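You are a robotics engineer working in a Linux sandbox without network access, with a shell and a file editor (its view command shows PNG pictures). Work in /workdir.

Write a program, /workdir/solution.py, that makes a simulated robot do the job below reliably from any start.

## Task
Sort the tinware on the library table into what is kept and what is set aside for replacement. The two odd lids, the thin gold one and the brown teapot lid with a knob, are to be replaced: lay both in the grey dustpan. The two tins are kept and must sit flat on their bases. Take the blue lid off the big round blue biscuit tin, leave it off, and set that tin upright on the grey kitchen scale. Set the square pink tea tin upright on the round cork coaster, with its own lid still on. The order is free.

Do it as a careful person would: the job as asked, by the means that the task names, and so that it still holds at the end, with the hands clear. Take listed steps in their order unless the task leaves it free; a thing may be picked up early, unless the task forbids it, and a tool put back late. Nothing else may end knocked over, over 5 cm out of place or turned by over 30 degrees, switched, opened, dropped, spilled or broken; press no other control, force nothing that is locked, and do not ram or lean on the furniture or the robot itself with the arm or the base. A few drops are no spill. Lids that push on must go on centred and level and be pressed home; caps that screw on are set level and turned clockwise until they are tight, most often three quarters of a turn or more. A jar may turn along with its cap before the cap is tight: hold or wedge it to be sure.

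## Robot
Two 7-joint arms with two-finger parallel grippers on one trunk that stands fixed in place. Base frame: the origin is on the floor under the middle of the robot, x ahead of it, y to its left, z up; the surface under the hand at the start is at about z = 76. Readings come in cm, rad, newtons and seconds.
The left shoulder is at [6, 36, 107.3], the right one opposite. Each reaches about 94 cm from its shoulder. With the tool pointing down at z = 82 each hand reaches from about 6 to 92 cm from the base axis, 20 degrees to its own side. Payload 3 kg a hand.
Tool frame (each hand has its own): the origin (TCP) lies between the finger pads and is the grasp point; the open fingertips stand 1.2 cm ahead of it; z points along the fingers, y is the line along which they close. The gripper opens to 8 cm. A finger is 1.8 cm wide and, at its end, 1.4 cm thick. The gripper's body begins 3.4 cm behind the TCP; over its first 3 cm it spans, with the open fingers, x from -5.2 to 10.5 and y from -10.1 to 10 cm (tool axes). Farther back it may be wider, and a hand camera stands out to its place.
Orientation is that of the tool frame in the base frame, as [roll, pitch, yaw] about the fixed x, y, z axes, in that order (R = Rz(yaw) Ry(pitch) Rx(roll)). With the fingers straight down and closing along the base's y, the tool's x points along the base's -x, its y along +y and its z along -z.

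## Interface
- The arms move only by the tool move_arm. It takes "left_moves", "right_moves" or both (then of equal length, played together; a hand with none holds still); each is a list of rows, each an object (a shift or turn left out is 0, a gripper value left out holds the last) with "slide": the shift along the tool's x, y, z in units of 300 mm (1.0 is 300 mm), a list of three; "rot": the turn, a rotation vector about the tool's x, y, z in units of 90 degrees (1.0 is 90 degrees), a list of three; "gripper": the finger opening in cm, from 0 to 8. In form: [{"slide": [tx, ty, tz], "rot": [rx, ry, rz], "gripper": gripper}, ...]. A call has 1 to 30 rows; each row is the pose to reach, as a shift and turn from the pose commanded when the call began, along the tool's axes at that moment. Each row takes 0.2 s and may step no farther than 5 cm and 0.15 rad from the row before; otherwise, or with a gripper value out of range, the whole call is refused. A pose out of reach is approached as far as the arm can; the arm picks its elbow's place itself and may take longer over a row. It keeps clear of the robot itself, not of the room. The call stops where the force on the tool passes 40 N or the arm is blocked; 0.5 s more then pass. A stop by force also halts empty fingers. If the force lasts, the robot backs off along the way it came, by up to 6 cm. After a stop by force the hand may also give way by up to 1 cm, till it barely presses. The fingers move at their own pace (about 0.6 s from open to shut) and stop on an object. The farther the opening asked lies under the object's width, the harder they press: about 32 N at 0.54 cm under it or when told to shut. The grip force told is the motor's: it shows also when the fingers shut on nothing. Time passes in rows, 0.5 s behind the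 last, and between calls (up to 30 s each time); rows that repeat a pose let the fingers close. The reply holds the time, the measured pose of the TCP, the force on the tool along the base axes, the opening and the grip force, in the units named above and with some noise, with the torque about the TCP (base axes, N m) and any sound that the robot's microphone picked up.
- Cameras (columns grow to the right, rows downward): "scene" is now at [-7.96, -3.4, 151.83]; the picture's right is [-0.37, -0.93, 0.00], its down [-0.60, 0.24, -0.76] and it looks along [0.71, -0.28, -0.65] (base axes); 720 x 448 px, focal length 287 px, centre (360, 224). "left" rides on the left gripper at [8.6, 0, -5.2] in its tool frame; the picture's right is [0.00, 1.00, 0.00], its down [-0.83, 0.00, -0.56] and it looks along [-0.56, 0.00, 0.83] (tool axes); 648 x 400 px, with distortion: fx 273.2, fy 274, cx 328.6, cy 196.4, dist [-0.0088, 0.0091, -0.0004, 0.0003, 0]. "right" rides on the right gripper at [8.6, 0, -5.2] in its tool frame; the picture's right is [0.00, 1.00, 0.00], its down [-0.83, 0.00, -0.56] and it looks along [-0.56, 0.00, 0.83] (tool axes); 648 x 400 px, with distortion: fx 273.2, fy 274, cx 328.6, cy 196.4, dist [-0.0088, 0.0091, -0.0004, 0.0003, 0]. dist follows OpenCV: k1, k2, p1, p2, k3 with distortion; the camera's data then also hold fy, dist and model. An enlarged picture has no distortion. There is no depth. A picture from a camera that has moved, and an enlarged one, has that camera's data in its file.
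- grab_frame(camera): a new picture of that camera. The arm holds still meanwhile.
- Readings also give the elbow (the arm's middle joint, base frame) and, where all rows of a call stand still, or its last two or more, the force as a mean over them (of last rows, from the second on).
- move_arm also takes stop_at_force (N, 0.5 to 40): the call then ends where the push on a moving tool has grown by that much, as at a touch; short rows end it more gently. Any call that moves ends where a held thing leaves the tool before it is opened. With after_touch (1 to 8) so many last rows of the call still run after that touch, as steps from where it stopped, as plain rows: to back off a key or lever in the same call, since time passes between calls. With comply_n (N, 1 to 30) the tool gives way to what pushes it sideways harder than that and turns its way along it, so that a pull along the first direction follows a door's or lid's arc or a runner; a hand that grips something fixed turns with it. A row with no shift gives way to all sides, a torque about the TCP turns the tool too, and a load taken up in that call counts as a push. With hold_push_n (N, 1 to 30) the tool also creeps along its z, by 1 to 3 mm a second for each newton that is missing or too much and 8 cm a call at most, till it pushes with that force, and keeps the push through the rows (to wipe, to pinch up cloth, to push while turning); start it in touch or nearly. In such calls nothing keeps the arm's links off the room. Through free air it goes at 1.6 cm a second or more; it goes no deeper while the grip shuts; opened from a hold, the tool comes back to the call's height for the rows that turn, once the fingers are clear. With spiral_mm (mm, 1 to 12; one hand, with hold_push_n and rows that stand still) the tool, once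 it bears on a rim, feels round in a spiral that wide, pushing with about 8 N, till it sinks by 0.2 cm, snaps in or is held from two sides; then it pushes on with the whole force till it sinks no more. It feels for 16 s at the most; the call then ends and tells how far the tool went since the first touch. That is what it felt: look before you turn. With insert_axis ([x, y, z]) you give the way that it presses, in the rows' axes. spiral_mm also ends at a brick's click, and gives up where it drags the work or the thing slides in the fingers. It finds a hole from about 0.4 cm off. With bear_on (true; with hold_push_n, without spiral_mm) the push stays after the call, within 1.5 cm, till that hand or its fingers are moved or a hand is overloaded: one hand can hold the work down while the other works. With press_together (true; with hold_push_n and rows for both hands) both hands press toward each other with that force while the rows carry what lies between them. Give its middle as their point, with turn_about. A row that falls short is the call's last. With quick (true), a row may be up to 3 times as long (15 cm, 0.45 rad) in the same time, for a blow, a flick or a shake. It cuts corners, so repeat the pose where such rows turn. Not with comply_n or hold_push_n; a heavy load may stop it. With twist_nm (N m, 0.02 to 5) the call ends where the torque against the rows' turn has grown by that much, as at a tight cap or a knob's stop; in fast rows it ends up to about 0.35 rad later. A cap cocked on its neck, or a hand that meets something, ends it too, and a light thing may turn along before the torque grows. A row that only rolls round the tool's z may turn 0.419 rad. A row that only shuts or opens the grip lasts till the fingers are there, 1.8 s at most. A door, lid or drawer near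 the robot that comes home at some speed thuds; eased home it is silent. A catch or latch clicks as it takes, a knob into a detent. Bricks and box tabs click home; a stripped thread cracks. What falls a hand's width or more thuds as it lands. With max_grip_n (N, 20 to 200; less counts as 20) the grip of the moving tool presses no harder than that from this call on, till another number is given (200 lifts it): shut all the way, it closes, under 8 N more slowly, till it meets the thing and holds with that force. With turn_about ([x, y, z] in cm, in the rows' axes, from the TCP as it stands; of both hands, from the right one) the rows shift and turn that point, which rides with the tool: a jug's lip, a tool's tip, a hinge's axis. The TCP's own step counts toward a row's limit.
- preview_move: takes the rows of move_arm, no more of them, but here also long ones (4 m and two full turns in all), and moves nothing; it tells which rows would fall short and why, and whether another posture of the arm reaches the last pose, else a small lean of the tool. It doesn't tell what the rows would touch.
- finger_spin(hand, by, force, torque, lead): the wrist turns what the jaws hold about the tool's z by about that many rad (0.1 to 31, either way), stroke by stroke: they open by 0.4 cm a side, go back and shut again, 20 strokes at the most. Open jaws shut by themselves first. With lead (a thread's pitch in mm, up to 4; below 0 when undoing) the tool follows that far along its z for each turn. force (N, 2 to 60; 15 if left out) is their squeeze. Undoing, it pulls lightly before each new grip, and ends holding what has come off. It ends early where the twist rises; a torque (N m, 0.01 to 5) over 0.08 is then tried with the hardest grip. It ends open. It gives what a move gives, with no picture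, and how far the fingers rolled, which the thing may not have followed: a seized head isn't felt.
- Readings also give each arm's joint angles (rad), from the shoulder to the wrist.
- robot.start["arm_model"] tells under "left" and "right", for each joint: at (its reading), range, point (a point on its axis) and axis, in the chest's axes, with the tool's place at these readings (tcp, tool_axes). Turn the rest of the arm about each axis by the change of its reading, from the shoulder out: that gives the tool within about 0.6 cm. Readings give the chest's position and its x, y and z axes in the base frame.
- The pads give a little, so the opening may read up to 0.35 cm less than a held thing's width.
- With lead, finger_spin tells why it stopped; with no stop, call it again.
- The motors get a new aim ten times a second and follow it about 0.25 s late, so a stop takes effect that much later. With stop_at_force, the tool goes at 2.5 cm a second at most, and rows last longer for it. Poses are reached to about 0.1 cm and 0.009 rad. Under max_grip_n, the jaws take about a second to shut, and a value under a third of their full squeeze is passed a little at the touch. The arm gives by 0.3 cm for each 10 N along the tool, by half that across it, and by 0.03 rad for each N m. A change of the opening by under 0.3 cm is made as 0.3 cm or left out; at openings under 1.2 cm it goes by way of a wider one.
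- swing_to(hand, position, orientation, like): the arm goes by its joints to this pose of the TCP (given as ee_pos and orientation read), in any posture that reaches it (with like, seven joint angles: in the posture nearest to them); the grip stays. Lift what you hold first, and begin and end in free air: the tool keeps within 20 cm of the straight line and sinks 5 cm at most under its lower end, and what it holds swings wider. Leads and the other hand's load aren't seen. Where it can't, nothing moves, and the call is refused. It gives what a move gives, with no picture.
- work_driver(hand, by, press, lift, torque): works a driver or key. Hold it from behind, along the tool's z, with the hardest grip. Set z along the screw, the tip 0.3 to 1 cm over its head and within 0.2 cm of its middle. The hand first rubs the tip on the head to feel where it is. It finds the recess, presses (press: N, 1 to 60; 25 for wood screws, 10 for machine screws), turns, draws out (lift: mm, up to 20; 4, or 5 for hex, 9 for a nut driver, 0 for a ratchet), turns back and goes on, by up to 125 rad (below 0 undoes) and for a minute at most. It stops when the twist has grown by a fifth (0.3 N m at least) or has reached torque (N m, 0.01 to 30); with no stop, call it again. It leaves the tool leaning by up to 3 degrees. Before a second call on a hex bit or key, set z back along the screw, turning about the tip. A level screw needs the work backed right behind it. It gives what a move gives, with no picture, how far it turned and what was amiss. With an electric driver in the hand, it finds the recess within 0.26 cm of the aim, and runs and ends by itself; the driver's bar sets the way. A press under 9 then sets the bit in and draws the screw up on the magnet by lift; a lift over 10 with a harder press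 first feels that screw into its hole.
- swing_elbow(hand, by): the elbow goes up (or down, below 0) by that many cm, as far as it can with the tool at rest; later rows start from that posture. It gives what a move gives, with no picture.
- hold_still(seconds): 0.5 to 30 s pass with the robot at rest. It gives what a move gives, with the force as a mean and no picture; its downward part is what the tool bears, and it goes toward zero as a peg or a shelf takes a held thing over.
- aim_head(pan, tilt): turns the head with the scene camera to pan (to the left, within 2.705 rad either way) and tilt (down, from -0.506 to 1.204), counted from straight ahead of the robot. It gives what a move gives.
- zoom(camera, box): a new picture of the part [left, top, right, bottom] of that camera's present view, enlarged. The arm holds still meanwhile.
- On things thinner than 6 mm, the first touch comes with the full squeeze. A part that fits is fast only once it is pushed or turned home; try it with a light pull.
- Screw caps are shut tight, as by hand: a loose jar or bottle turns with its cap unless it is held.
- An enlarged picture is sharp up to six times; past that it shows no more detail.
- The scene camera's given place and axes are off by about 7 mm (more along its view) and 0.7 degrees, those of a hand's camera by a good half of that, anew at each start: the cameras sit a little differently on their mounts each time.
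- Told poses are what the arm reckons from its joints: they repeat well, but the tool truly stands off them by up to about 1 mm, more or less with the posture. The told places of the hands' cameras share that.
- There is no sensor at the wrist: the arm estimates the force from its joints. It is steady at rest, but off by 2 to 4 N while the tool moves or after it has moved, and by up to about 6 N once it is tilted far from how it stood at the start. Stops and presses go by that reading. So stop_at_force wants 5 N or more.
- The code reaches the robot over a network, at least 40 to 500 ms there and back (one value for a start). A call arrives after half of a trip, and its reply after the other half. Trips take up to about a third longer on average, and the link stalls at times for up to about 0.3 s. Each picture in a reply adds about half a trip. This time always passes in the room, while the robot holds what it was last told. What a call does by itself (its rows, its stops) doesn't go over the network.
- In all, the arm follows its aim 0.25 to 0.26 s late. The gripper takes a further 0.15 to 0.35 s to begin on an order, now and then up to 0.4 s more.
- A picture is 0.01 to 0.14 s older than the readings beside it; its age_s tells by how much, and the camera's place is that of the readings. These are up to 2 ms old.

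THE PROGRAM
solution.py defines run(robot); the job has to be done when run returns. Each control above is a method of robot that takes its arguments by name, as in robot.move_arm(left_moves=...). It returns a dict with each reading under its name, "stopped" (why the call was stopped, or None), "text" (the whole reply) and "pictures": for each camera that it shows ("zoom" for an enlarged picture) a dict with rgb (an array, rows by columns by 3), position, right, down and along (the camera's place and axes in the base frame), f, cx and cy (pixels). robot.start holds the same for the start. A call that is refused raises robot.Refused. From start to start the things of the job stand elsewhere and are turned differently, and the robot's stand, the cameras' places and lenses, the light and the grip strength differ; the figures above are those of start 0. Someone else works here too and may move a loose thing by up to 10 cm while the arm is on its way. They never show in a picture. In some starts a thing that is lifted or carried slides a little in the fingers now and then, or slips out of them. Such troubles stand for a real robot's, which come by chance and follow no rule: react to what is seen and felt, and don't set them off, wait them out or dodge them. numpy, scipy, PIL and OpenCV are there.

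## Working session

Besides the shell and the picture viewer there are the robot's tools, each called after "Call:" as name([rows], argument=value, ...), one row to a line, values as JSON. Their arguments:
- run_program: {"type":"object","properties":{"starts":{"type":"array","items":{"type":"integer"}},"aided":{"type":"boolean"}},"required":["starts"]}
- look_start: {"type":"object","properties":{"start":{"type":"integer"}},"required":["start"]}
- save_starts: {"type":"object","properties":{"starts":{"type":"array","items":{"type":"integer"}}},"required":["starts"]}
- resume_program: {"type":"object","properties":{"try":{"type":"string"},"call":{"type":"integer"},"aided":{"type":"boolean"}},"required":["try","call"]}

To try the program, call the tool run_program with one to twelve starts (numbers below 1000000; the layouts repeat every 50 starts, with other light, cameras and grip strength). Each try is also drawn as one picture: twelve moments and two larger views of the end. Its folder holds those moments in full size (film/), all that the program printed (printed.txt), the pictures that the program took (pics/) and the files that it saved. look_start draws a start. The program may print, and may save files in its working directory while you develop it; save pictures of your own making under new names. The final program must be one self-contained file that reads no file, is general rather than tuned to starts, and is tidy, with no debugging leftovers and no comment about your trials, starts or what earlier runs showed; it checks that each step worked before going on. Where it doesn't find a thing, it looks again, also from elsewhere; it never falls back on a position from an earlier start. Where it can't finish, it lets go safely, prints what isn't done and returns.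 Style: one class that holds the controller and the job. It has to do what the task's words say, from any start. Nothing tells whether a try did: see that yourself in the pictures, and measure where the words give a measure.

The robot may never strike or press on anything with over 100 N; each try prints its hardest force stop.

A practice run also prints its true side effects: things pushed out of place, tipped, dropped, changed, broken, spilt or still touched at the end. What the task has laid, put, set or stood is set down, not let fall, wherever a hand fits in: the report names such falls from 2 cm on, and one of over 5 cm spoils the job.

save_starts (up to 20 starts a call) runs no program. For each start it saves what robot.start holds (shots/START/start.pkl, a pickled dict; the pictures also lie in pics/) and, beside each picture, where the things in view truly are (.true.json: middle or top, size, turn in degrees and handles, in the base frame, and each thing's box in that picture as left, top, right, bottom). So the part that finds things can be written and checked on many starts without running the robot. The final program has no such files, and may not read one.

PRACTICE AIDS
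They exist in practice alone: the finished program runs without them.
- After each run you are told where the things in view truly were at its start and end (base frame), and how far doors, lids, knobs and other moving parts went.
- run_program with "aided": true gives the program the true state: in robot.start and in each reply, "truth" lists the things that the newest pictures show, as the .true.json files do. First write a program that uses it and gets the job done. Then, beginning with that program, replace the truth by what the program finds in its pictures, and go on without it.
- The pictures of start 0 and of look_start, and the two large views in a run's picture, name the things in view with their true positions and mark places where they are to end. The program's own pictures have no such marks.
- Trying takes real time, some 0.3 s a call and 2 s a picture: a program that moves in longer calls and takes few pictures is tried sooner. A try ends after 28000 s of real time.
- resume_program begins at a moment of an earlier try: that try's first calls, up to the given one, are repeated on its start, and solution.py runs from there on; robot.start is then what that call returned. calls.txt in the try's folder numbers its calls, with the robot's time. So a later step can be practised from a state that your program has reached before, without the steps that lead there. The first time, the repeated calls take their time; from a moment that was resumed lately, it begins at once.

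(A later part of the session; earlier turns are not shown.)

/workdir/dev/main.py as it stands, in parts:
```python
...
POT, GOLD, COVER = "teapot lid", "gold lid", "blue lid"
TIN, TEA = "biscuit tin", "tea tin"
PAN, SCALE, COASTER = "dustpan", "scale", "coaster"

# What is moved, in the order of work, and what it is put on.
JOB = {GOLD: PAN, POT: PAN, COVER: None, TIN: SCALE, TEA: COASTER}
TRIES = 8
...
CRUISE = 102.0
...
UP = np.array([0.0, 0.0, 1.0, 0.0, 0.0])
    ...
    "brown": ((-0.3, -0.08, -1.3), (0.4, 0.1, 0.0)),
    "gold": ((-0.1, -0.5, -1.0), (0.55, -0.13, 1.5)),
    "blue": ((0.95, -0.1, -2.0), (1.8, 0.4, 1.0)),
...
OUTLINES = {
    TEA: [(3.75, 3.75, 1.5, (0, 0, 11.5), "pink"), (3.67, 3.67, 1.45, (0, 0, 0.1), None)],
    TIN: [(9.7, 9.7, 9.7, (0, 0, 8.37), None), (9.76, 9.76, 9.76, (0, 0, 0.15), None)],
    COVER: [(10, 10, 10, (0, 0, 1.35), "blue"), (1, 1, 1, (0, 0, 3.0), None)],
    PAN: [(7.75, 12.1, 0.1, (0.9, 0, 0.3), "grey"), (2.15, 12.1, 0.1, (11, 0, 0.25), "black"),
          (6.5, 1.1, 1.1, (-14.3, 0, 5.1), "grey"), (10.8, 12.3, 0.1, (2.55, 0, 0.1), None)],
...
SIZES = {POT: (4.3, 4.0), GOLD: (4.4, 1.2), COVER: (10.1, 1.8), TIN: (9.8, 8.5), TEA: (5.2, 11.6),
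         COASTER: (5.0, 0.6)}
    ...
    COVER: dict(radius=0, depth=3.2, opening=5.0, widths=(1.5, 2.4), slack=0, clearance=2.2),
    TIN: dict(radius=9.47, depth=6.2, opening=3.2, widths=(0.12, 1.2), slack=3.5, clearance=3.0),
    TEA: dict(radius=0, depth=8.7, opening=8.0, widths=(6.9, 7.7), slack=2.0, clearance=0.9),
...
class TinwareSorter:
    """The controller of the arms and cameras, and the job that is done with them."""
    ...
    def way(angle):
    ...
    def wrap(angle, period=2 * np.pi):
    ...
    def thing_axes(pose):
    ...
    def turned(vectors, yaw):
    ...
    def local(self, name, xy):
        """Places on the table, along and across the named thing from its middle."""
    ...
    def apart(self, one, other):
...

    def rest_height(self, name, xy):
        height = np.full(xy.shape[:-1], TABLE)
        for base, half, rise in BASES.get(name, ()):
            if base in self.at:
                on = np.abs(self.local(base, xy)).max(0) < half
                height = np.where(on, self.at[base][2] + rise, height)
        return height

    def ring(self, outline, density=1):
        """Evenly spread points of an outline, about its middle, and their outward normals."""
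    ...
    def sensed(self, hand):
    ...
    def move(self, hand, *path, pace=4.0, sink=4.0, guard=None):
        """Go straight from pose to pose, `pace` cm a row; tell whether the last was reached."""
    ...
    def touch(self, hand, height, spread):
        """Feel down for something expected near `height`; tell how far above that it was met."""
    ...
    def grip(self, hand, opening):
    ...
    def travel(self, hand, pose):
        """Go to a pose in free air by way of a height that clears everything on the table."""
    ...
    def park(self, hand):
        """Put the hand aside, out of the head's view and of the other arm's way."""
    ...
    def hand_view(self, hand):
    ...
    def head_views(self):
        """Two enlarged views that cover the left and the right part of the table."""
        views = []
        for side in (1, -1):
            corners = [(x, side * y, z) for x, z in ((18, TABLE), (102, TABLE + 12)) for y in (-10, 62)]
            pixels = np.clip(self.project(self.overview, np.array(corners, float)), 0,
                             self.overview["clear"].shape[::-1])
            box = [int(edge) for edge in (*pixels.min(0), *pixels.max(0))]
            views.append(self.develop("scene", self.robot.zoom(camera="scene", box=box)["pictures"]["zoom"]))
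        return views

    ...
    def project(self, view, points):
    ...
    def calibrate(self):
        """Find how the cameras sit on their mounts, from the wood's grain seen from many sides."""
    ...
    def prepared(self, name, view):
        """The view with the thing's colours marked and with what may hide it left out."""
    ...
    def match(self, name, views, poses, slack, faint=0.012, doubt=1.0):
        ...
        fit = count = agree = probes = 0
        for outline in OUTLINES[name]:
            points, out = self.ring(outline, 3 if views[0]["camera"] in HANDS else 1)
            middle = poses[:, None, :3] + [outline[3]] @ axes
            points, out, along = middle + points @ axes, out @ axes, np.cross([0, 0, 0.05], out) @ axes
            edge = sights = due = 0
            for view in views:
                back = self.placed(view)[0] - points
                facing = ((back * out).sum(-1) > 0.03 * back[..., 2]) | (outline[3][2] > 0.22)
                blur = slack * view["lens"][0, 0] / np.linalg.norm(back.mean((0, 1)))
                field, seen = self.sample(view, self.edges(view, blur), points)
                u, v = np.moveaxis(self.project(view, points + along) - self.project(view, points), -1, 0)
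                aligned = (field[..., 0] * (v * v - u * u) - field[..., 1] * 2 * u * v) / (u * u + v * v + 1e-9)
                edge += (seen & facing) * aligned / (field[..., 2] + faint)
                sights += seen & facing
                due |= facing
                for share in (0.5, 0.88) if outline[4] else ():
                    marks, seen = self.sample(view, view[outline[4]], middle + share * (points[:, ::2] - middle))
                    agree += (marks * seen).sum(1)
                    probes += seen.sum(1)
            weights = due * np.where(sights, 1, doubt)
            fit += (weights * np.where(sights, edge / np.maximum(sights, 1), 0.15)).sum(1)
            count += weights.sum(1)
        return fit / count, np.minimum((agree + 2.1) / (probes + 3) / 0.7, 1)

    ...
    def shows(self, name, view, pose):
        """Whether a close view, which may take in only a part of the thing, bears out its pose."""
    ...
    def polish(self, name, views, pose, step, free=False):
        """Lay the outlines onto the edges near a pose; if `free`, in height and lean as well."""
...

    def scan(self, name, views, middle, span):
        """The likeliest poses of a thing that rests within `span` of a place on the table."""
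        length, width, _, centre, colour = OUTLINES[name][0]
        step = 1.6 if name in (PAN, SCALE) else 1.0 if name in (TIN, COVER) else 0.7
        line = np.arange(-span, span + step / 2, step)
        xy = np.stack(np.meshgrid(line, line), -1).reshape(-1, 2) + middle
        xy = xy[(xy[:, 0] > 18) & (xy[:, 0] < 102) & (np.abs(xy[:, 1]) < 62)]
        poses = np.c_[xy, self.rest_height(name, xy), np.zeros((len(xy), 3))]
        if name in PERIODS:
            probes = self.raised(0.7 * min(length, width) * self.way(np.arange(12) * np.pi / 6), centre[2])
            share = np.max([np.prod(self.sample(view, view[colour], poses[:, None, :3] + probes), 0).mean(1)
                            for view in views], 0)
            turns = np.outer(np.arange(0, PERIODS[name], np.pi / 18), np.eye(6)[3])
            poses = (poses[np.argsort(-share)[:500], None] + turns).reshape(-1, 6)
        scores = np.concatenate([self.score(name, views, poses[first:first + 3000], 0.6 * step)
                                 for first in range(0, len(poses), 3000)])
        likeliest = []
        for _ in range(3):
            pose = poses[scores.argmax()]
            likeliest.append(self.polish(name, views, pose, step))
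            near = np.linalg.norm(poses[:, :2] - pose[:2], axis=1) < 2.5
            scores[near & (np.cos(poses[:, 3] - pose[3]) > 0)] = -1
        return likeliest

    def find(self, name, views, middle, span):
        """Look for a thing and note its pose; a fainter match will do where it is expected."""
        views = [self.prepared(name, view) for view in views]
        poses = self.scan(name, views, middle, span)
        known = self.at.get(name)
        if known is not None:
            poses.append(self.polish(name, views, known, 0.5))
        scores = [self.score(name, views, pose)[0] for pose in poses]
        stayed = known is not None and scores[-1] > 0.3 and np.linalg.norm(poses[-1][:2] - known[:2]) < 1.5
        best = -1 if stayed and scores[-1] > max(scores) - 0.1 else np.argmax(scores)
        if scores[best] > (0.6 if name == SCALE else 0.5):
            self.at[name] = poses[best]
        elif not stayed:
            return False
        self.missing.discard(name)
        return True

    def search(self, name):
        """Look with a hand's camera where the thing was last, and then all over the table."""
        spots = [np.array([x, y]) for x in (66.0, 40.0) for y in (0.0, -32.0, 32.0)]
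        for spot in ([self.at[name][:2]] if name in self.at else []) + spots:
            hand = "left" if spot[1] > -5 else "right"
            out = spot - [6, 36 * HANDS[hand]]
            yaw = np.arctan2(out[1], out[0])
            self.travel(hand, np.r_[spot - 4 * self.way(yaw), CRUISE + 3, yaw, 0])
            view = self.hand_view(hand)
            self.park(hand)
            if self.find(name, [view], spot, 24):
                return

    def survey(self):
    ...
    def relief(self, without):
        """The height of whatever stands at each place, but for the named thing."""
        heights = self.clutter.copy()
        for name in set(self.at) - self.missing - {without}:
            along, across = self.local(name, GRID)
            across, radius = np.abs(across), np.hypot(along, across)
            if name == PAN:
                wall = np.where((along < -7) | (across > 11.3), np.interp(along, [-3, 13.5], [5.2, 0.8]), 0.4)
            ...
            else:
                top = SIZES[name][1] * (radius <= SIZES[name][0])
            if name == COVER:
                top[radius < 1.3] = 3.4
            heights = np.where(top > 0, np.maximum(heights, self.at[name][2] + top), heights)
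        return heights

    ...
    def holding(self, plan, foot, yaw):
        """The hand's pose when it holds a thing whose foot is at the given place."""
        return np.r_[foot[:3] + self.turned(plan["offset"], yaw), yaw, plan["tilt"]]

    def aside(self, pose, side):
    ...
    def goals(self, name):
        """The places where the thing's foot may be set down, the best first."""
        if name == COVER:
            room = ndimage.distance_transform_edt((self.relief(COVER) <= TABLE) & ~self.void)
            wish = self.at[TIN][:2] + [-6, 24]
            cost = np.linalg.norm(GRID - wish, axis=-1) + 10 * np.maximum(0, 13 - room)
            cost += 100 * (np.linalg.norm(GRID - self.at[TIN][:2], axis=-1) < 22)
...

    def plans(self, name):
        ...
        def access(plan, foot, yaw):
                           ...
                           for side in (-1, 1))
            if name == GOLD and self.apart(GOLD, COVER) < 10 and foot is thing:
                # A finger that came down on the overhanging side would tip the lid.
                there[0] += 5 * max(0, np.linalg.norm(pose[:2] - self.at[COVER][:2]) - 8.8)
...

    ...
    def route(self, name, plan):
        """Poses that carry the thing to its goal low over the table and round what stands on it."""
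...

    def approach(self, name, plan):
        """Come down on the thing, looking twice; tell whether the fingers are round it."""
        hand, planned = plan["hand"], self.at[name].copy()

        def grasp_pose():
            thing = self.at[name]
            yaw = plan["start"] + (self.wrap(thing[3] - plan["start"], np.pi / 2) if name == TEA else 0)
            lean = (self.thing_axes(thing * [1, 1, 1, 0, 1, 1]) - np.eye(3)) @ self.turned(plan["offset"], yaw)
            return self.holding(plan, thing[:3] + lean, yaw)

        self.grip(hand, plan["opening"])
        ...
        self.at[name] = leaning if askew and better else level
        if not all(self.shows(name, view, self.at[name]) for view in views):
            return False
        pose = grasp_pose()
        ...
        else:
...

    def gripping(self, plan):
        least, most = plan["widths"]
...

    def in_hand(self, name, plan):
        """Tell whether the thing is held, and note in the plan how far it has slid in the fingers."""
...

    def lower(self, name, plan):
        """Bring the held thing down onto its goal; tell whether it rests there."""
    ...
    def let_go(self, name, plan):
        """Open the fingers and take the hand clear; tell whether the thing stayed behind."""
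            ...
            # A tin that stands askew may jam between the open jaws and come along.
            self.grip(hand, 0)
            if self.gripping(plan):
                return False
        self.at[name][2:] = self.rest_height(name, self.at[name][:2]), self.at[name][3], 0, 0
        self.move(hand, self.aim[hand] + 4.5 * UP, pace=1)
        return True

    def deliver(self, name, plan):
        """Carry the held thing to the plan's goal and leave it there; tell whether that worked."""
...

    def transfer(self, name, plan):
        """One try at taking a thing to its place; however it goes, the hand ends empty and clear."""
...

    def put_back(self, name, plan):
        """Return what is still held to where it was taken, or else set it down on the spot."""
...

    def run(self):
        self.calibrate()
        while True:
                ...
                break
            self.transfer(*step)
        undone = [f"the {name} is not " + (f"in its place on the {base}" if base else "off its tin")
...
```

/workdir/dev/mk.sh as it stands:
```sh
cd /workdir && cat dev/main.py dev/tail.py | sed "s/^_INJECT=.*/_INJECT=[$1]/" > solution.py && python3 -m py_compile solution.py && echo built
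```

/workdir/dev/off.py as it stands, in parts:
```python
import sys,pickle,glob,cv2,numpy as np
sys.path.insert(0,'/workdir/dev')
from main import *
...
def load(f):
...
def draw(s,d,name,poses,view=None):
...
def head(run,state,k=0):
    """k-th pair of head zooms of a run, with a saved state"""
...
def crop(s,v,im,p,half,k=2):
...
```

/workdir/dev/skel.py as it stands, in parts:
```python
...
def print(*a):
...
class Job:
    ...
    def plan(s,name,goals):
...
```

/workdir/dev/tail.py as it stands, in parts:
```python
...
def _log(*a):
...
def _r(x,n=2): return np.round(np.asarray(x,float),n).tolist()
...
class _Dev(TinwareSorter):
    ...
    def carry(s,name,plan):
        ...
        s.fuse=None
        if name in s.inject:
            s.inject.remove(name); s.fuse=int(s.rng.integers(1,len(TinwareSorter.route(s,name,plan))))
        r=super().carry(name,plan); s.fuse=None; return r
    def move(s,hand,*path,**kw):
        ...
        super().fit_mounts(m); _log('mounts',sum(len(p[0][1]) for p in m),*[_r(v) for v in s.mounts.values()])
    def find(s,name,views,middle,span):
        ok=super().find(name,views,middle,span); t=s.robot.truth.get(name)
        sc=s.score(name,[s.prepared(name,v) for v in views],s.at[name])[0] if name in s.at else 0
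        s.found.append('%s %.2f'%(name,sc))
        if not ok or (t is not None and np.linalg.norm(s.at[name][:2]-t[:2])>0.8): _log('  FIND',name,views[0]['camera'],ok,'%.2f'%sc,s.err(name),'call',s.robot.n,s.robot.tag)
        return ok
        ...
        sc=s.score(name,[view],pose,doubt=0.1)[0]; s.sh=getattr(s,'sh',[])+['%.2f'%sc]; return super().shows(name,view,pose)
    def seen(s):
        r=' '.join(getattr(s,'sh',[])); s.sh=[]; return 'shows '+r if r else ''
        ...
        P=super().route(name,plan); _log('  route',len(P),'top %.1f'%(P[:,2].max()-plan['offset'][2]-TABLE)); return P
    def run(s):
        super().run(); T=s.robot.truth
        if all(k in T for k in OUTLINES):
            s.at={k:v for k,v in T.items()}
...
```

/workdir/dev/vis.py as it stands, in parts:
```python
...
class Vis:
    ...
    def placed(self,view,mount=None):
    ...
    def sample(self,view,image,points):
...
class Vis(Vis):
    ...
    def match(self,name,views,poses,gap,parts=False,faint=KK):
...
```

```bash
cd /workdir; cp dev/main.py dev/main_025.py; python3 - <<'E'
import re
p='dev/main.py'; s=open(p).read()
def sub(a,b):
    global s
    assert s.count(a)==1,(s.count(a),a); s=s.replace(a,b)
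sub('''PAN, SCALE, COASTER = "dustpan", "scale", "coaster"
''','''PAN, SCALE, COASTER = "dustpan", "scale", "coaster"
LIDS = (POT, GOLD, COVER)
''')
sub('''    def rest_height(self, name, xy):''','''    def leans(self, name):
        """Whether the thing is a lid that is propped up too steeply to be carried as it lies."""
        return name in LIDS and np.hypot(*self.at[name][4:]) > 0.3

    def downhill(self, name):
        """The level way down the thing's slope, as long as its lean."""
        return self.at[name][[5, 4]] * [1, -1]

    def rest_height(self, name, xy):''')
# scan
sub('''    def scan(self, name, views, middle, span):
        """The likeliest poses of a thing that rests within `span` of a place on the table."""
        length, width, _, centre, colour = OUTLINES[name][0]
        step = 1.6 if name in (PAN, SCALE) else 1.0 if name in (TIN, COVER) else 0.7
''','''    def scan(self, name, views, middle, span, leaning):
        """The likeliest poses of a thing that lies, or leans, within `span` of a place on the table."""
        length, width, _, centre, colour = OUTLINES[name][0]
        step = 1.6 if name in (PAN, SCALE) else 1.2 if leaning else 1.0 if name in (TIN, COVER) else 0.7
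''')
sub('''            poses = (poses[np.argsort(-share)[:500], None] + turns).reshape(-1, 6)
''','''            poses = (poses[np.argsort(-share)[:500], None] + turns).reshape(-1, 6)
        elif leaning:
            leans = [(0, 0, width * np.sin(lean), 0, *lean * self.way(turn)) for lean in (0.3, 0.6, 0.9, 1.2)
                     for turn in np.linspace(0, 2 * np.pi, int(6 + 12 * lean), endpoint=False)]
            poses = (poses[:, None] + leans).reshape(-1, 6)
''')
sub('''        for _ in range(3):
            pose = poses[scores.argmax()]
            likeliest.append(self.polish(name, views, pose, step))
''','''        for _ in range(6 if leaning else 3):
            pose = poses[scores.argmax()]
            likeliest.append(self.polish(name, views, pose, step, free=leaning))
''')
sub('''    def find(self, name, views, middle, span):''','''    def find(self, name, views, middle, span, leaning=False):''')
sub('''        poses = self.scan(name, views, middle, span)
''','''        poses = self.scan(name, views, middle, span, leaning)
''')
sub('''        """Look with a hand's camera where the thing was last, and then all over the table."""''',
    '''        """Look from three sides with a hand's camera where the thing was last, then all over the table."""''')
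sub('''            yaw = np.arctan2(out[1], out[0])
            self.travel(hand, np.r_[spot - 4 * self.way(yaw), CRUISE + 3, yaw, 0])
            view = self.hand_view(hand)
            self.park(hand)
            if self.find(name, [view], spot, 24):
                return
''','''            views = []
            for yaw in np.arctan2(out[1], out[0]) + np.array([-1.3, 0, 1.3]):
                self.travel(hand, np.r_[spot - 5 * self.way(yaw), CRUISE + 2, yaw, 0])
                views.append(self.hand_view(hand))
            self.park(hand)
            if self.find(name, views, spot, 24) or name in LIDS and self.find(name, views, spot, 17, leaning=True):
                return
''')
sub('''                top = SIZES[name][1] * (radius <= SIZES[name][0])
''','''                top = (SIZES[name][1] + SIZES[name][0] * np.hypot(*self.at[name][4:])) * (radius <= SIZES[name][0])
''')
sub('''            if name == COVER:
                top[radius < 1.3] = 3.4
''','''            if name == COVER:
                top[radius < 1.3] += 1.6
''')
sub('''        """The hand's pose when it holds a thing whose foot is at the given place."""
        return np.r_[foot[:3] + self.turned(plan["offset"], yaw), yaw, plan["tilt"]]
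''','''        """The hand's pose when it holds a thing whose foot has the given place, or place and lean."""
        offset = self.turned(plan["offset"], yaw)
        if len(foot) > 3:
            offset = self.thing_axes(foot * [1, 1, 1, 0, 1, 1]) @ offset
        return np.r_[foot[:3] + offset, yaw, plan["tilt"]]
''')
sub('''        """The places where the thing's foot may be set down, the best first."""
''','''        """The places where the thing's foot may be set down, the best first."""
        if self.leans(name):
            away = self.downhill(name) / np.linalg.norm(self.downhill(name))
            return [self.at[name][:3] + np.r_[(SIZES[name][0] + 0.7) * away, 0.3]]
''')
sub('''            if name == GOLD and self.apart(GOLD, COVER) < 10 and foot is thing:
''','''            if foot is thing:
                # A leaning thing is taken with the jaws closing across its slope and the camera facing it.
                there[0] += 20 * abs(thing[4:] @ self.way(yaw)) + 2 * self.downhill(name) @ self.way(yaw)
            if foot is thing and name == GOLD and self.apart(GOLD, COVER) < 10:
''')
sub('''        hand, planned = plan["hand"], self.at[name].copy()

        def grasp_pose():
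            thing = self.at[name]
            yaw = plan["start"] + (self.wrap(thing[3] - plan["start"], np.pi / 2) if name == TEA else 0)
            lean = (self.thing_axes(thing * [1, 1, 1, 0, 1, 1]) - np.eye(3)) @ self.turned(plan["offset"], yaw)
            return self.holding(plan, thing[:3] + lean, yaw)
''','''        hand, planned, leant = plan["hand"], self.at[name].copy(), self.leans(name)

        def grasp_pose():
            turn = self.wrap(self.at[name][3] - plan["start"], np.pi / 2) if name == TEA else 0
            return self.holding(plan, self.at[name], plan["start"] + turn)
''')
sub('''        if not all(self.shows(name, view, self.at[name]) for view in views):
''','''        if self.leans(name) != leant or not all(self.shows(name, view, self.at[name]) for view in views):
''')
a=s.index('    def in_hand(self'); b=s.index('    def lower(self')
s=s[:a]+'''    def seated(self, name, plan):
        """See how the thing sits in the fingers and note that in the plan; tell whether it is safe there."""
        here, view = self.sensed(plan["hand"]), self.prepared(name, self.hand_view(plan["hand"]))
        across, down = (axis.ravel() for axis in np.meshgrid(np.arange(-2.5, 2.55, 0.1),
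                                                             np.arange(-0.3, plan["slack"], 0.1)))
        side = np.sign(plan["offset"][1])
        offsets = np.c_[across, side * np.sqrt(np.abs(plan["radius"] ** 2 - across ** 2)), plan["depth"] + down]
        # A wall that has slid down to the fingertips lets the thing droop.
        poses = np.c_[np.zeros((len(down), 4)), np.outer(0.1 * side * np.maximum(0, down - 1.7), self.way(here[3]))]
        poses[:, :3] = here[:3] - np.einsum("nij,nj->ni", self.thing_axes(poses), self.turned(offsets, here[3]))
        poses[:, 3] = here[3]
        scores = self.score(name, [view], poses, 0.1, 0.1)
        best = (scores - 0.02 * np.linalg.norm(offsets - plan["offset"], axis=1)).argmax()
        # The gold lid's rim is too thin to tell by the jaws, so it has to be seen.
        if scores[best] < (0.5 if name == GOLD else 0.3):
            return name != GOLD
        plan["offset"] = offsets[best]
        return down[best] < 1.65

    def in_hand(self, name, plan):
        """Tell whether the thing is safely held, and note where it is or where it was lost."""
        held = self.gripping(plan) and (not plan["slack"] or self.seated(name, plan))
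        here = self.sensed(plan["hand"])
        self.at[name] = np.r_[here[:3] - self.turned(plan["offset"], here[3]), here[3], 0, 0]
        return held

    def carry(self, name, plan):
        """Bring the held thing over its goal; tell whether it got there."""
        hand, depth = plan["hand"], plan["offset"][2]
        if np.linalg.norm(self.at[name][:2] - plan["goal"][:2]) < 2.5:
            return True
        poses = self.route(name, plan)
        # A tin that slides in the fingers may drag unfelt, so its hold is looked at every few cm.
        legs, pace = (1, 3.0) if name in LIDS else (len(poses) // 2, 1.2)
        for leg in np.array_split(poses, legs):
            sag = max(0, plan["offset"][2] - depth)
            if name == TIN:
                # The tin droops when it slides or when it spreads the fingers.
                sag = 1.5 * sag + max(0, 11 * (self.reading[hand + "_width"] - 0.35))
            if not (self.move(hand, *(leg + sag * UP), pace=pace) and self.in_hand(name, plan)):
                return False
        return True

'''+s[b:]
sub('''        self.grip(hand, 0)
        if self.gripping(plan):
            self.move(hand, self.aim[hand] + plan["clearance"] * UP, pace=0.4)
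        firm = self.in_hand(name, plan) and plan["offset"][2] < plan["depth"] + 1.5
        if firm and self.deliver(name, plan):
''','''        self.grip(hand, 0)
        if self.leans(name):
            self.lay_flat(name, plan)
            return
        if self.gripping(plan):
            self.move(hand, self.aim[hand] + plan["clearance"] * UP, pace=0.4)
        if self.in_hand(name, plan) and self.deliver(name, plan):
''')
sub('''    def transfer(self, name, plan):''','''    def lay_flat(self, name, plan):
        """Draw a leaning lid off what props it up, and let it settle."""
        hand = plan["hand"]
        self.move(hand, self.aim[hand] + np.r_[plan["goal"] - self.at[name][:3], 0, 0], pace=0.5, guard=8)
        self.at[name][:2] = plan["goal"][:2]
        self.let_go(name, plan)

    def transfer(self, name, plan):''')
sub('slack=3.5, clearance=3.0','slack=3.5, clearance=3.8')
open(p,'w').write(s)

p='dev/tail.py'; s=open(p).read()
sub('''    def find(s,name,views,middle,span):
        ok=super().find(name,views,middle,span);''','''    def find(s,name,views,middle,span,leaning=False):
        t0=_time.time(); ok=super().find(name,views,middle,span,leaning);''')
sub('''        if not ok or (t is not None and np.linalg.norm(s.at[name][:2]-t[:2])>0.8): _log('  FIND',name,''','''        if leaning or not ok or (t is not None and np.linalg.norm(s.at[name][:2]-t[:2])>0.8): _log('  FIND',name,*(['LEAN %.0fs'%(_time.time()-t0),name in s.at and _r(np.degrees(s.at[name][4:]),0)] if leaning else []),''')
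sub('''    def seen(s):''','''    def lay_flat(s,name,plan):
        _log('  lay_flat w',s.reading[plan['hand']+'_width']); super().lay_flat(name,plan)
    def score(s,name,views,poses,slack=0.15,doubt=1.0):
        r=super().score(name,views,poses,slack,doubt)
        if slack==0.1: s.sh=getattr(s,'sh',[])+['%.2f'%r.max()]
        return r
    def seen(s):''')
open(p,'w').write(s)
E
cat > dev/t_lean.py <<'E'
import sys,time; sys.path.insert(0,'/workdir/dev')
from off import *
for run,name,ns in (('025_start52',GOLD,range(70,89,3)),('025_start55',GOLD,range(48,61,3)),('025_start60',POT,range(110,129,3)),('022_start17',POT,range(75,94,3))):
    V=[]
    for n in ns:
        try: s,d=load('runs/%s/view_%03d.pkl'%(run,n))
        except FileNotFoundError: continue
        t=d['truth'][name]; u=s.project(d['view'],np.r_[t[:2],79.])
        if 30<u[0]<620 and 30<u[1]<370: V.append((n,d['view']))
    for k in range(1,len(V)+1):
        s.at.pop(name,None); views=[v for n,v in V[:k]]; t0=time.time()
        lv=s.find(name,views,t[:2]+[3,-2],24); sl=s.score(name,[s.prepared(name,v) for v in views],s.at[name])[0] if lv else 0
        s.at.pop(name,None); ok=s.find(name,views,t[:2]+[3,-2],17,True)
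        p=s.at.get(name,np.zeros(6)); c=p[:3]+s.thing_axes(p)@[0,0,2.0 if name==POT else 0.4]
        print(run,[n for n,v in V[:k]],'level',lv,'%.2f'%sl,'lean',ok,'%.2f'%s.score(name,[s.prepared(name,v) for v in views],p)[0],np.round(c[:2]-t[:2],1),'z%.1f'%p[2],'lean %.0f/%.0f dir %.0f'%(np.degrees(np.hypot(*p[4:])),t[4],np.degrees(np.arctan2(-p[4],p[5]))),'%.0fs'%(time.time()-t0))
        if k==3: break
E
python3 dev/t_lean.py; grep -h "in_hand True w 0.[01]" runs/02[135]_*/log.txt | grep -o "shows.*call" | awk '{print $2}' | sort -n | head -12 | tr '\n' ' '
```

```text
025_start52 [70] level False 0.00 lean False 0.15 [-48.4  32.3] z0.0 lean 0/33 dir -0 2s
025_start52 [70, 73] level False 0.00 lean False 0.15 [-48.4  32.3] z0.0 lean 0/33 dir -0 4s
025_start52 [70, 73, 82] level False 0.00 lean False 0.15 [-48.4  32.3] z0.0 lean 0/33 dir -0 6s
025_start55 [48] level False 0.00 lean False 0.15 [-44.8  12.8] z0.0 lean 0/36 dir -0 2s
025_start55 [48, 60] level False 0.00 lean True 0.66 [ 0. -0.] z78.3 lean 37/36 dir 87 4s
025_start60 [110] level False 0.00 lean True 0.64 [12.7 14. ] z79.7 lean 54/66 dir 11 2s
025_start60 [110, 113] level False 0.00 lean True 0.70 [-7.9  1.1] z77.8 lean 49/66 dir -90 4s
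025_start60 [110, 113, 122] level False 0.00 lean True 0.69 [-8.1  1.7] z78.6 lean 49/66 dir -92 5s
022_start17 [75] level False 0.00 lean True 0.80 [ -0.3 -16.4] z79.6 lean 51/61 dir -2 2s
022_start17 [75, 81] level False 0.00 lean True 0.80 [-14.2 -20.1] z79.6 lean 65/61 dir -90 4s
022_start17 [75, 81, 84] level False 0.00 lean True 0.75 [-14.2 -20. ] z79.8 lean 65/61 dir -90 6s
0.36 0.38 0.39 0.40 0.42 0.48 0.48 0.57 0.59 0.64 0.64 0.67 
```

```bash
cd /workdir; cat > dev/t_lean2.py <<'E'
import sys,time; sys.path.insert(0,'/workdir/dev')
from off import *
ims=[]
for run,name,ns,dirn in (('025_start52',GOLD,range(70,89,3),-90),('025_start55',GOLD,range(48,61,3),87),('025_start60',POT,range(110,129,3),0),('022_start17',POT,range(75,94,3),0)):
    V=[]
    for n in ns:
        try: s,d=load('runs/%s/view_%03d.pkl'%(run,n))
        except FileNotFoundError: continue
        t=d['truth'][name]; u=s.project(d['view'],np.r_[t[:2],79.])
        if 30<u[0]<620 and 30<u[1]<370: V.append((n,d['view'],d))
    th=np.radians(t[4]); a=np.radians(dirn); p=np.r_[t[:2],76.2+4.3*np.sin(th),0,-th*np.sin(a),th*np.cos(a)]
    p[:2]-=(s.thing_axes(p)@[0,0,2.0 if name==POT else 0.4])[:2]
    views=[s.prepared(name,v) for n,v,d in V]; p=s.polish(name,views,p,0.5,True)
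    print(run,np.round(p,2),'lean %.0f'%np.degrees(np.hypot(*p[4:])),t[4])
    for (n,v,d),pv in zip(V,views):
        e,c=s.match(name,[pv],p[None],0.15); P=p[:3]+(0.6*s.ring(OUTLINES[name][0])[0]+OUTLINES[name][0][3])@s.thing_axes(p).T
        tone=s.sample(v,v['tone'],P[None])[0][0]; back=s.placed(v)[0]-p[:3]
        print('  ',n,'edge %.2f col %.2f'%(e[0],c[0]),'facing %.2f'%(back@s.thing_axes(p)[:,2]/np.linalg.norm(back)),np.round(np.median(tone,0),2))
        ims.append(crop(s,v,draw(s,d,name,[p]),p[:3],55,2))
while len(ims)%5: ims.append(0*ims[0])
cv2.imwrite('dev/m1.png',np.vstack([np.hstack(ims[i:i+5]) for i in range(0,len(ims),5)]))
E
python3 dev/t_lean2.py; grep -H "in_hand True w 0.[01]" runs/02[135]_*/log.txt | grep "shows 0.[345]" | cut -c1-140
```

```text
025_start52 [ 4.830e+01 -3.189e+01  7.917e+01  0.000e+00  6.400e-01 -1.000e-02] lean 37 33.0
   70 edge 0.91 col 0.33 facing 0.68 [ 0.49 -0.12  0.53]
   73 edge 0.60 col 0.77 facing 0.04 [ 0.2  -0.13 -0.42]
   82 edge 0.35 col 0.06 facing 0.01 [ 0.61 -0.01  0.21]
   85 edge 0.84 col 0.33 facing 0.70 [ 0.47 -0.12  0.34]
025_start55 [ 4.479e+01 -1.308e+01  7.834e+01  0.000e+00 -6.400e-01  4.000e-02] lean 37 36.0
   48 edge 0.86 col 0.16 facing 0.68 [ 0.11 -0.09 -0.49]
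   60 edge 0.86 col 1.00 facing 0.93 [ 0.01 -0.19  0.04]
025_start60 [ 50.02 -23.84  79.51   0.    -0.37   1.02] lean 62 66.0
   110 edge 0.58 col 1.00 facing 0.31 [-0.13 -0.01 -0.48]
   113 edge 0.61 col 1.00 facing 0.63 [-0.15 -0.02 -0.3 ]
   122 edge 0.15 col 1.00 facing 0.18 [ 0.56  0.04 -0.49]
   125 edge 0.55 col 1.00 facing -0.18 [-0.03  0.02 -0.56]
022_start17 [ 5.495e+01 -2.935e+01  7.945e+01  0.000e+00  2.000e-02  1.030e+00] lean 59 61.0
   75 edge 0.63 col 1.00 facing -0.11 [ 0.01  0.02 -0.82]
   81 edge 0.55 col 1.00 facing 0.34 [-0.02  0.01 -0.45]
   84 edge 0.58 col 1.00 facing 0.47 [-0.08 -0.01 -0.65]
   90 edge 0.54 col 1.00 facing -0.09 [-0.06  0.03 -0.69]
   93 edge 0.64 col 0.63 facing -0.17 [ 0.08  0.06 -0.79]
runs/023_start61/log.txt:  in_hand True w 0.15 f 38.2 [0.0, 4.35, 2.1] ([0.0, -0.04, -0.29], 'tilt', 4.0) shows 0.57 call 42
runs/023_start68/log.txt:  in_hand True w 0.14 f 44.8 [-0.1, 4.35, 2.1] ([-0.0, -0.12, -0.29], 'tilt', 4.0) shows 0.48 call 38
runs/023_start68/log.txt:  in_hand True w 0.14 f 45.0 [-0.1, 4.35, 2.1] ([0.12, -0.01, -0.27], 'tilt', 3.0) shows 0.42 call 40
runs/025_start55/log.txt:  in_hand True w 0.04 f 33.7 [0.0, 4.35, 1.9] ([0.09, -0.11, -0.28],) shows 0.48 call 209
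runs/025_start60/log.txt:  in_hand True w 0.0 f 30.4 [0.7, -4.29, 2.0] ([-0.66, 0.4, 1.33], 'tilt', 180.0) shows 0.40 call 229
runs/025_start60/log.txt:  in_hand True w 0.0 f 30.1 [0.6, -4.31, 2.1] ([-0.77, -0.13, 1.25], 'tilt', 180.0) shows 0.39 call 279
runs/025_start60/log.txt:  in_hand True w 0.0 f 30.8 [0.7, 4.29, 2.1] ([-0.04, -0.79, 1.32], 'tilt', 180.0) shows 0.36 call 305
runs/025_start60/log.txt:  in_hand True w 0.0 f 30.4 [0.8, -4.28, 2.1] ([0.51, -0.61, 1.26], 'tilt', 180.0) shows 0.38 call 331
runs/025_start66/log.txt:  in_hand True w 0.1 f 33.9 [-0.4, 4.33, 2.1] ([0.41, -0.21, -0.39], 'tilt', 3.0) shows 0.59 call 42
```

View /workdir/dev/m1.png

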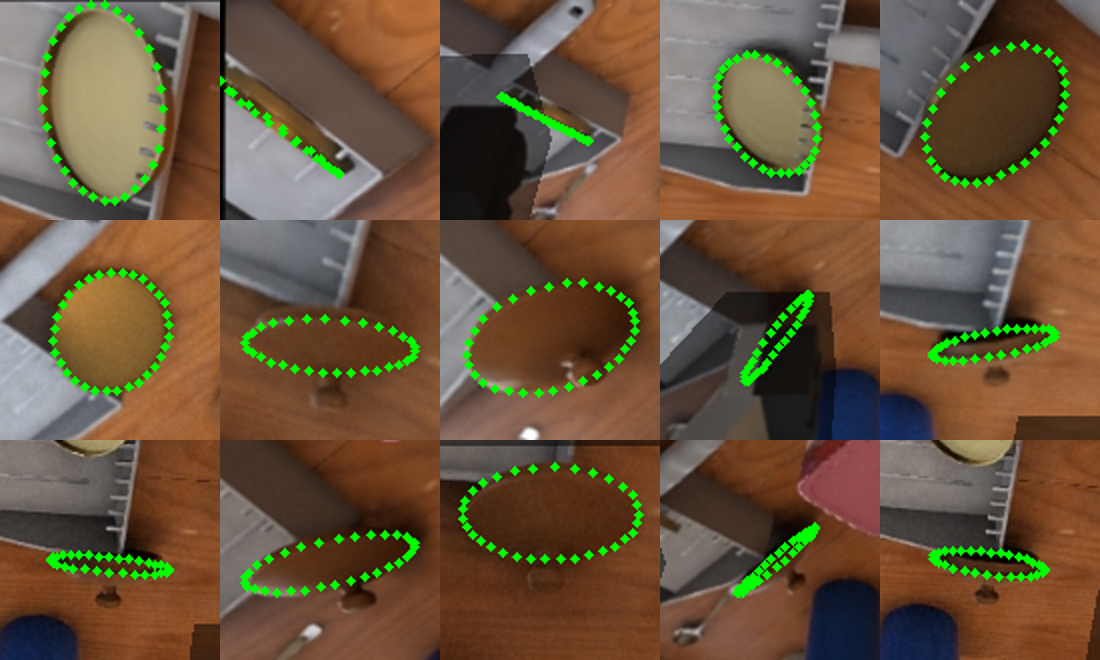

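```bash
cd /workdir; cat > dev/t_tone.py <<'E'
import sys,time; sys.path.insert(0,'/workdir/dev')
from off import *
T={GOLD:[],POT:[]}; H={GOLD:[],POT:[]}
def tone(s,v,name,t):
    p=np.r_[t[:3],0,0,0]; R=s.ring(OUTLINES[name][0],3)[0]
    P=p[:3]+np.vstack([0.5*R,0.88*R])+OUTLINES[name][0][3]
    a,seen=s.sample(v,v['tone'],P[None]); a=a[seen]
    return None if len(a)<40 else [np.mean(a[:,1]<b) for b in (-0.13,-0.10,-0.08,-0.06,-0.04)]+[np.median(a[:,1])]
for run in sorted(glob.glob('runs/02[135]_*')):
    for f in sorted(glob.glob(run+'/view_*.pkl'))[:14]:
        d=pickle.load(open(f,'rb'))
        for name in T:
            if d['tag']=='approach '+name and name in d['truth'] and d['truth'][name][4]<8:
                s,d=load(f); r=tone(s,d['view'],name,d['truth'][name]); r and T[name].append(r)
    if run[5:8]=='025':
        s,d,vs=head(run,sorted(glob.glob(run+'/plan_*.pkl'))[0])
        for name in T:
            for v in vs:
                r=name in d['truth'] and tone(s,v,name,d['truth'][name]); r and H[name].append(r)
for tag,D in (('hand',T),('head',H)):
    for name in D:
        a=np.array(D[name]); print(tag,name,len(a)); print(np.round(np.percentile(a,[0,5,50,95,100],axis=0),2))
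E
python3 dev/t_tone.py
```

```text
hand gold lid 98
[[ 0.54  0.68  0.7   0.7   0.7  -0.26]
 [ 0.7   0.71  0.72  0.73  0.74 -0.24]
 [ 0.82  0.83  0.83  0.83  0.84 -0.21]
 [ 1.    1.    1.    1.    1.   -0.15]
 [ 1.    1.    1.    1.    1.   -0.13]]
hand teapot lid 91
[[ 0.    0.    0.    0.    0.   -0.01]
 [ 0.    0.    0.    0.    0.   -0.  ]
 [ 0.    0.    0.    0.    0.02  0.01]
 [ 0.01  0.03  0.05  0.08  0.15  0.04]
 [ 0.02  0.05  0.07  0.13  0.22  0.04]]
head gold lid 24
[[ 0.62  0.66  0.68  0.7   0.7  -0.23]
 [ 0.63  0.66  0.7   0.7   0.71 -0.22]
 [ 0.7   0.71  0.72  0.73  0.75 -0.2 ]
 [ 0.75  0.77  0.78  0.79  0.8  -0.18]
 [ 0.76  0.78  0.79  0.8   0.81 -0.17]]
head teapot lid 24
[[ 0.    0.    0.    0.    0.   -0.02]
 [ 0.    0.    0.    0.    0.   -0.02]
 [ 0.    0.    0.    0.    0.03 -0.01]
 [ 0.    0.01  0.01  0.03  0.13 -0.01]
 [ 0.01  0.02  0.02  0.03  0.19 -0.  ]]
```

```bash
cd /workdir; python3 - <<'E'
p='dev/main.py'; s=open(p).read()
def sub(a,b):
    global s
    assert s.count(a)==1,(s.count(a),a); s=s.replace(a,b)
sub('(0.55, -0.13, 1.5)','(0.55, -0.08, 1.5)')
sub('''        # The gold lid's rim is too thin to tell by the jaws, so it has to be seen.
        if scores[best] < (0.5 if name == GOLD else 0.3):
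            return name != GOLD
''','''        if scores[best] < 0.3:
            # The gold lid's rim is too thin to tell by the jaws, so it has to be seen.
            return name != GOLD
''')
sub('''                facing = ((back * out).sum(-1) > 0.03 * back[..., 2]) | (outline[3][2] > 0.22)
''','''                facing = ((back * out).sum(-1) > 0.03 * back[..., 2]) | (outline[3][2] > 0.22)
                # An outline that leans away from the camera shrinks to a line and tells little.
                worth = np.clip((back[:, :1] * axes[:, 2:]).sum(-1) / back[:, :1, 2] / 0.3 - 1, 0, 1)
''')
sub('''                edge += (seen & facing) * aligned / (field[..., 2] + faint)
                sights += seen & facing
''','''                edge += worth * (seen & facing) * aligned / (field[..., 2] + faint)
                sights += worth * (seen & facing)
''')
sub('''                    agree += (marks * seen).sum(1)
                    probes += seen.sum(1)
''','''                    agree += (worth * seen * marks).sum(1)
                    probes += (worth * seen).sum(1)
''')
sub('''            views = []
            for yaw in np.arctan2(out[1], out[0]) + np.array([-1.3, 0, 1.3]):
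                self.travel(hand, np.r_[spot - 5 * self.way(yaw), CRUISE + 2, yaw, 0])
''','''            views = []
            for turn, ahead, tilt in ((-1.0, -5, 0), (0.0, 14, 0.7), (1.0, -5, 0)):
                yaw = np.arctan2(out[1], out[0]) + turn
                self.travel(hand, np.r_[spot + ahead * self.way(yaw), CRUISE, yaw, tilt])
''')
a=s.index('    def approach(self'); b=s.index('    def gripping(self')
s=s[:a]+'''    def grasp_pose(self, name, plan):
        turn = self.wrap(self.at[name][3] - plan["start"], np.pi / 2) if name == TEA else 0
        return self.holding(plan, self.at[name], plan["start"] + turn)

    def close_in(self, name, plan):
        """Look twice from just above the thing to refine its pose; tell whether it lies as planned."""
        hand, planned = plan["hand"], self.at[name].copy()
        views = [self.prepared(name, self.hand_view(hand))]
        if not self.find(name, views, planned[:2], 12) or np.linalg.norm(self.at[name][:2] - planned[:2]) > 1.5:
            return False
        if not self.move(hand, self.aside(self.grasp_pose(name, plan), plan["entry"]) + 6 * UP, pace=2):
            return False
        views.append(self.prepared(name, self.hand_view(hand)))
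        level = self.polish(name, views, self.at[name], 0.4)
        leaning = self.polish(name, views, level, 0.8, free=True)
        askew = abs(leaning[2] - level[2]) > 0.9 or np.hypot(*leaning[4:]) > 0.15
        better = self.score(name, views, leaning)[0] > self.score(name, views, level)[0] + 0.1
        self.at[name] = leaning if askew and better else level
        return not self.leans(name) and all(self.shows(name, view, self.at[name]) for view in views)

    def descend(self, name, plan):
        """Lower the open fingers to the height of the grasp; tell whether they got there."""
        hand, entry = plan["hand"], self.aside(self.grasp_pose(name, plan), plan["entry"])
        if not self.move(hand, np.r_[entry[:2], entry[2] + 6, entry[3:]], pace=1):
            return False
        if name not in (GOLD, COVER):
            return self.move(hand, entry, pace=0.4, guard=7)
        # These are shallow to take, so the fingertips feel for their tops.
        return abs(self.touch(hand, entry[2], 0.9)) < 0.8 and self.move(hand, self.aim[hand] + 0.12 * UP)

    def approach(self, name, plan):
        """Come down on the thing from above; tell whether the fingers are round it."""
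        hand = plan["hand"]
        if not (self.close_in(name, plan) and self.descend(name, plan)
                and self.shows(name, self.prepared(name, self.hand_view(hand)), self.at[name])):
            return False
        return name != TEA or self.move(hand, self.grasp_pose(name, plan), pace=0.4, guard=7)

'''+s[b:]
a=s.index('    def lay_flat(self'); b=s.index('    def put_back(self')
s=s[:a]+'''    def lay_flat(self, name, plan):
        """Draw a leaning lid off what props it up, and let it settle."""
        hand = plan["hand"]
        self.descend(name, plan)
        self.grip(hand, 0)
        self.move(hand, self.aim[hand] + np.r_[plan["goal"] - self.at[name][:3], 0, 0], pace=0.5, guard=8)
        self.at[name][:2] = plan["goal"][:2]
        self.let_go(name, plan)

    def transfer(self, name, plan):
        """Take the thing under the hand to its place; however it goes, the hand ends empty and clear."""
        hand = plan["hand"]
        if not self.approach(name, plan):
            if name == TEA and self.aim[hand][2] < self.at[TEA][2] + 12:
                self.move(hand, self.aside(self.aim[hand], plan["entry"]), pace=0.6, guard=10)
            return
        back = dict(goal=self.at[name][:3].copy(), end=self.aim[hand][3], exit=plan["entry"])
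        self.grip(hand, 0)
        if self.gripping(plan):
            self.move(hand, self.aim[hand] + plan["clearance"] * UP, pace=0.4)
        if self.in_hand(name, plan) and self.deliver(name, plan):
            self.set_down.add(name)
        else:
            self.put_back(name, dict(plan, **back))

'''+s[b:]
sub('''    def run(self):
        self.calibrate()''','''    def attempt(self, name, plan):
        """One try at a step; the next survey tells whether it worked."""
        self.tried[name].append(plan)
        self.set_down.discard(name)
        self.grip(plan["hand"], plan["opening"])
        if not self.travel(plan["hand"], self.grasp_pose(name, plan) + 14 * UP):
            return
        if self.leans(name):
            self.lay_flat(name, plan)
        else:
            self.transfer(name, plan)

    def run(self):
        self.calibrate()''')
sub('            self.transfer(*step)','            self.attempt(*step)')
open(p,'w').write(s)

p='dev/tail.py'; s=open(p).read()
sub('''        _log('  lay_flat w',s.reading[plan['hand']+'_width']); super().lay_flat(name,plan)
''','''        s.robot.busy=name; s.robot.tag='flat '+name; super().lay_flat(name,plan); _log('  lay_flat done call',s.robot.n)
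    def let_go(s,name,plan):
        if s.robot.tag.startswith('flat'): _log('  flat w',s.reading[plan['hand']+'_width'],s.reading[plan['hand']+'_grip_force'])
        return super().let_go(name,plan)
''')
open(p,'w').write(s)
E
python3 dev/t_lean.py
```

```text
025_start52 [70] level True 0.61 lean True 0.92 [0.  0.1] z78.7 lean 34/33 dir -90 2s
025_start52 [70, 73] level False 0.00 lean True 0.92 [0.  0.1] z78.7 lean 34/33 dir -91 4s
025_start52 [70, 73, 82] level False 0.00 lean True 0.92 [0.  0.1] z78.6 lean 34/33 dir -90 6s
025_start55 [48] level False 0.00 lean True 0.85 [0.1 0. ] z78.4 lean 60/36 dir -117 2s
025_start55 [48, 60] level True 0.54 lean True 0.86 [ 0. -0.] z78.3 lean 37/36 dir 87 4s
025_start60 [110] level False 0.00 lean False 0.15 [-51.6  23.4] z0.0 lean 0/66 dir -0 2s
025_start60 [110, 113] level False 0.00 lean True 0.62 [0.3 1.2] z80.3 lean 61/66 dir 20 4s
025_start60 [110, 113, 122] level False 0.00 lean True 0.62 [-0.1  1.1] z80.0 lean 65/66 dir 11 5s
022_start17 [75] level False 0.00 lean True 0.52 [ -0.3 -17.8] z78.3 lean 37/61 dir 44 2s
022_start17 [75, 81] level False 0.00 lean True 0.62 [-0.2  0.3] z79.3 lean 58/61 dir 8 4s
022_start17 [75, 81, 84] level False 0.00 lean True 0.61 [-0.2  0.2] z78.6 lean 57/61 dir 1 6s
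```

```bash
cd /workdir; python3 - <<'E'
p='dev/main.py'; s=open(p).read()
def sub(a,b):
    global s
    assert s.count(a)==1,(s.count(a),a); s=s.replace(a,b)
sub('''        spots = [np.array([x, y]) for x in (66.0, 40.0) for y in (0.0, -32.0, 32.0)]
        for spot in ([self.at[name][:2]] if name in self.at else []) + spots:
''','''        last = self.at[name][:2] if name in self.at else None
        spots = [np.array([x, y]) for x in (66.0, 40.0) for y in (0.0, -32.0, 32.0)]
        for spot in spots if last is None else [last] + spots:
''')
sub('''            if self.find(name, views, spot, 24) or name in LIDS and self.find(name, views, spot, 17, leaning=True):
                return
''','''            found = self.find(name, views, spot, 24)
            # A lid that slipped there may have come to lean on something.
            if name in LIDS and spot is last and self.find(name, views, spot, 15, leaning=True) or found:
                return
''')
open(p,'w').write(s)
p='dev/tail.py'; s=open(p).read()
sub('''        if name in s.inject:
            s.inject.remove(name); s.fuse=int(s.rng.integers(1,len(TinwareSorter.route(s,name,plan))))
''','''        if name in s.inject and np.linalg.norm(s.at[name][:2]-plan['goal'][:2])>2.5:
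            P=TinwareSorter.route(s,name,plan); I=np.arange(1,len(P))
            if 'EDGE' in s.inject:
                F=np.array([p[:3]-s.turned(plan['offset'],p[3]) for p in P[1:]])
                if name==COVER: r=np.linalg.norm(F[:,:2]-s.at[TIN][:2],axis=1); I=I[(r>10)&(r<18)]
                elif name==TIN: al,ac=s.local(SCALE,F[:,:2]); I=I[(al>-21)&(al<-11)]
                else:
                    al,ac=s.local(PAN,F[:,:2]); ac=abs(ac); I=I[(np.minimum(np.where(ac<14,abs(al+8),9),np.where((al>-10)&(al<12),abs(ac-12),9))<3.3)]
            if len(I): s.inject.remove(name); s.fuse=int(s.rng.choice(I))
''')
sub('''    def run(s):
''','''    def run(s):
        if 'LIDSONLY' in _INJECT: s.tried[TIN]=s.tried[TEA]=[None]*TRIES
''')
open(p,'w').write(s)
E
sh dev/mk.sh "'EDGE','LIDSONLY',GOLD,GOLD,POT,POT,POT,COVER"
```

```text
built
```

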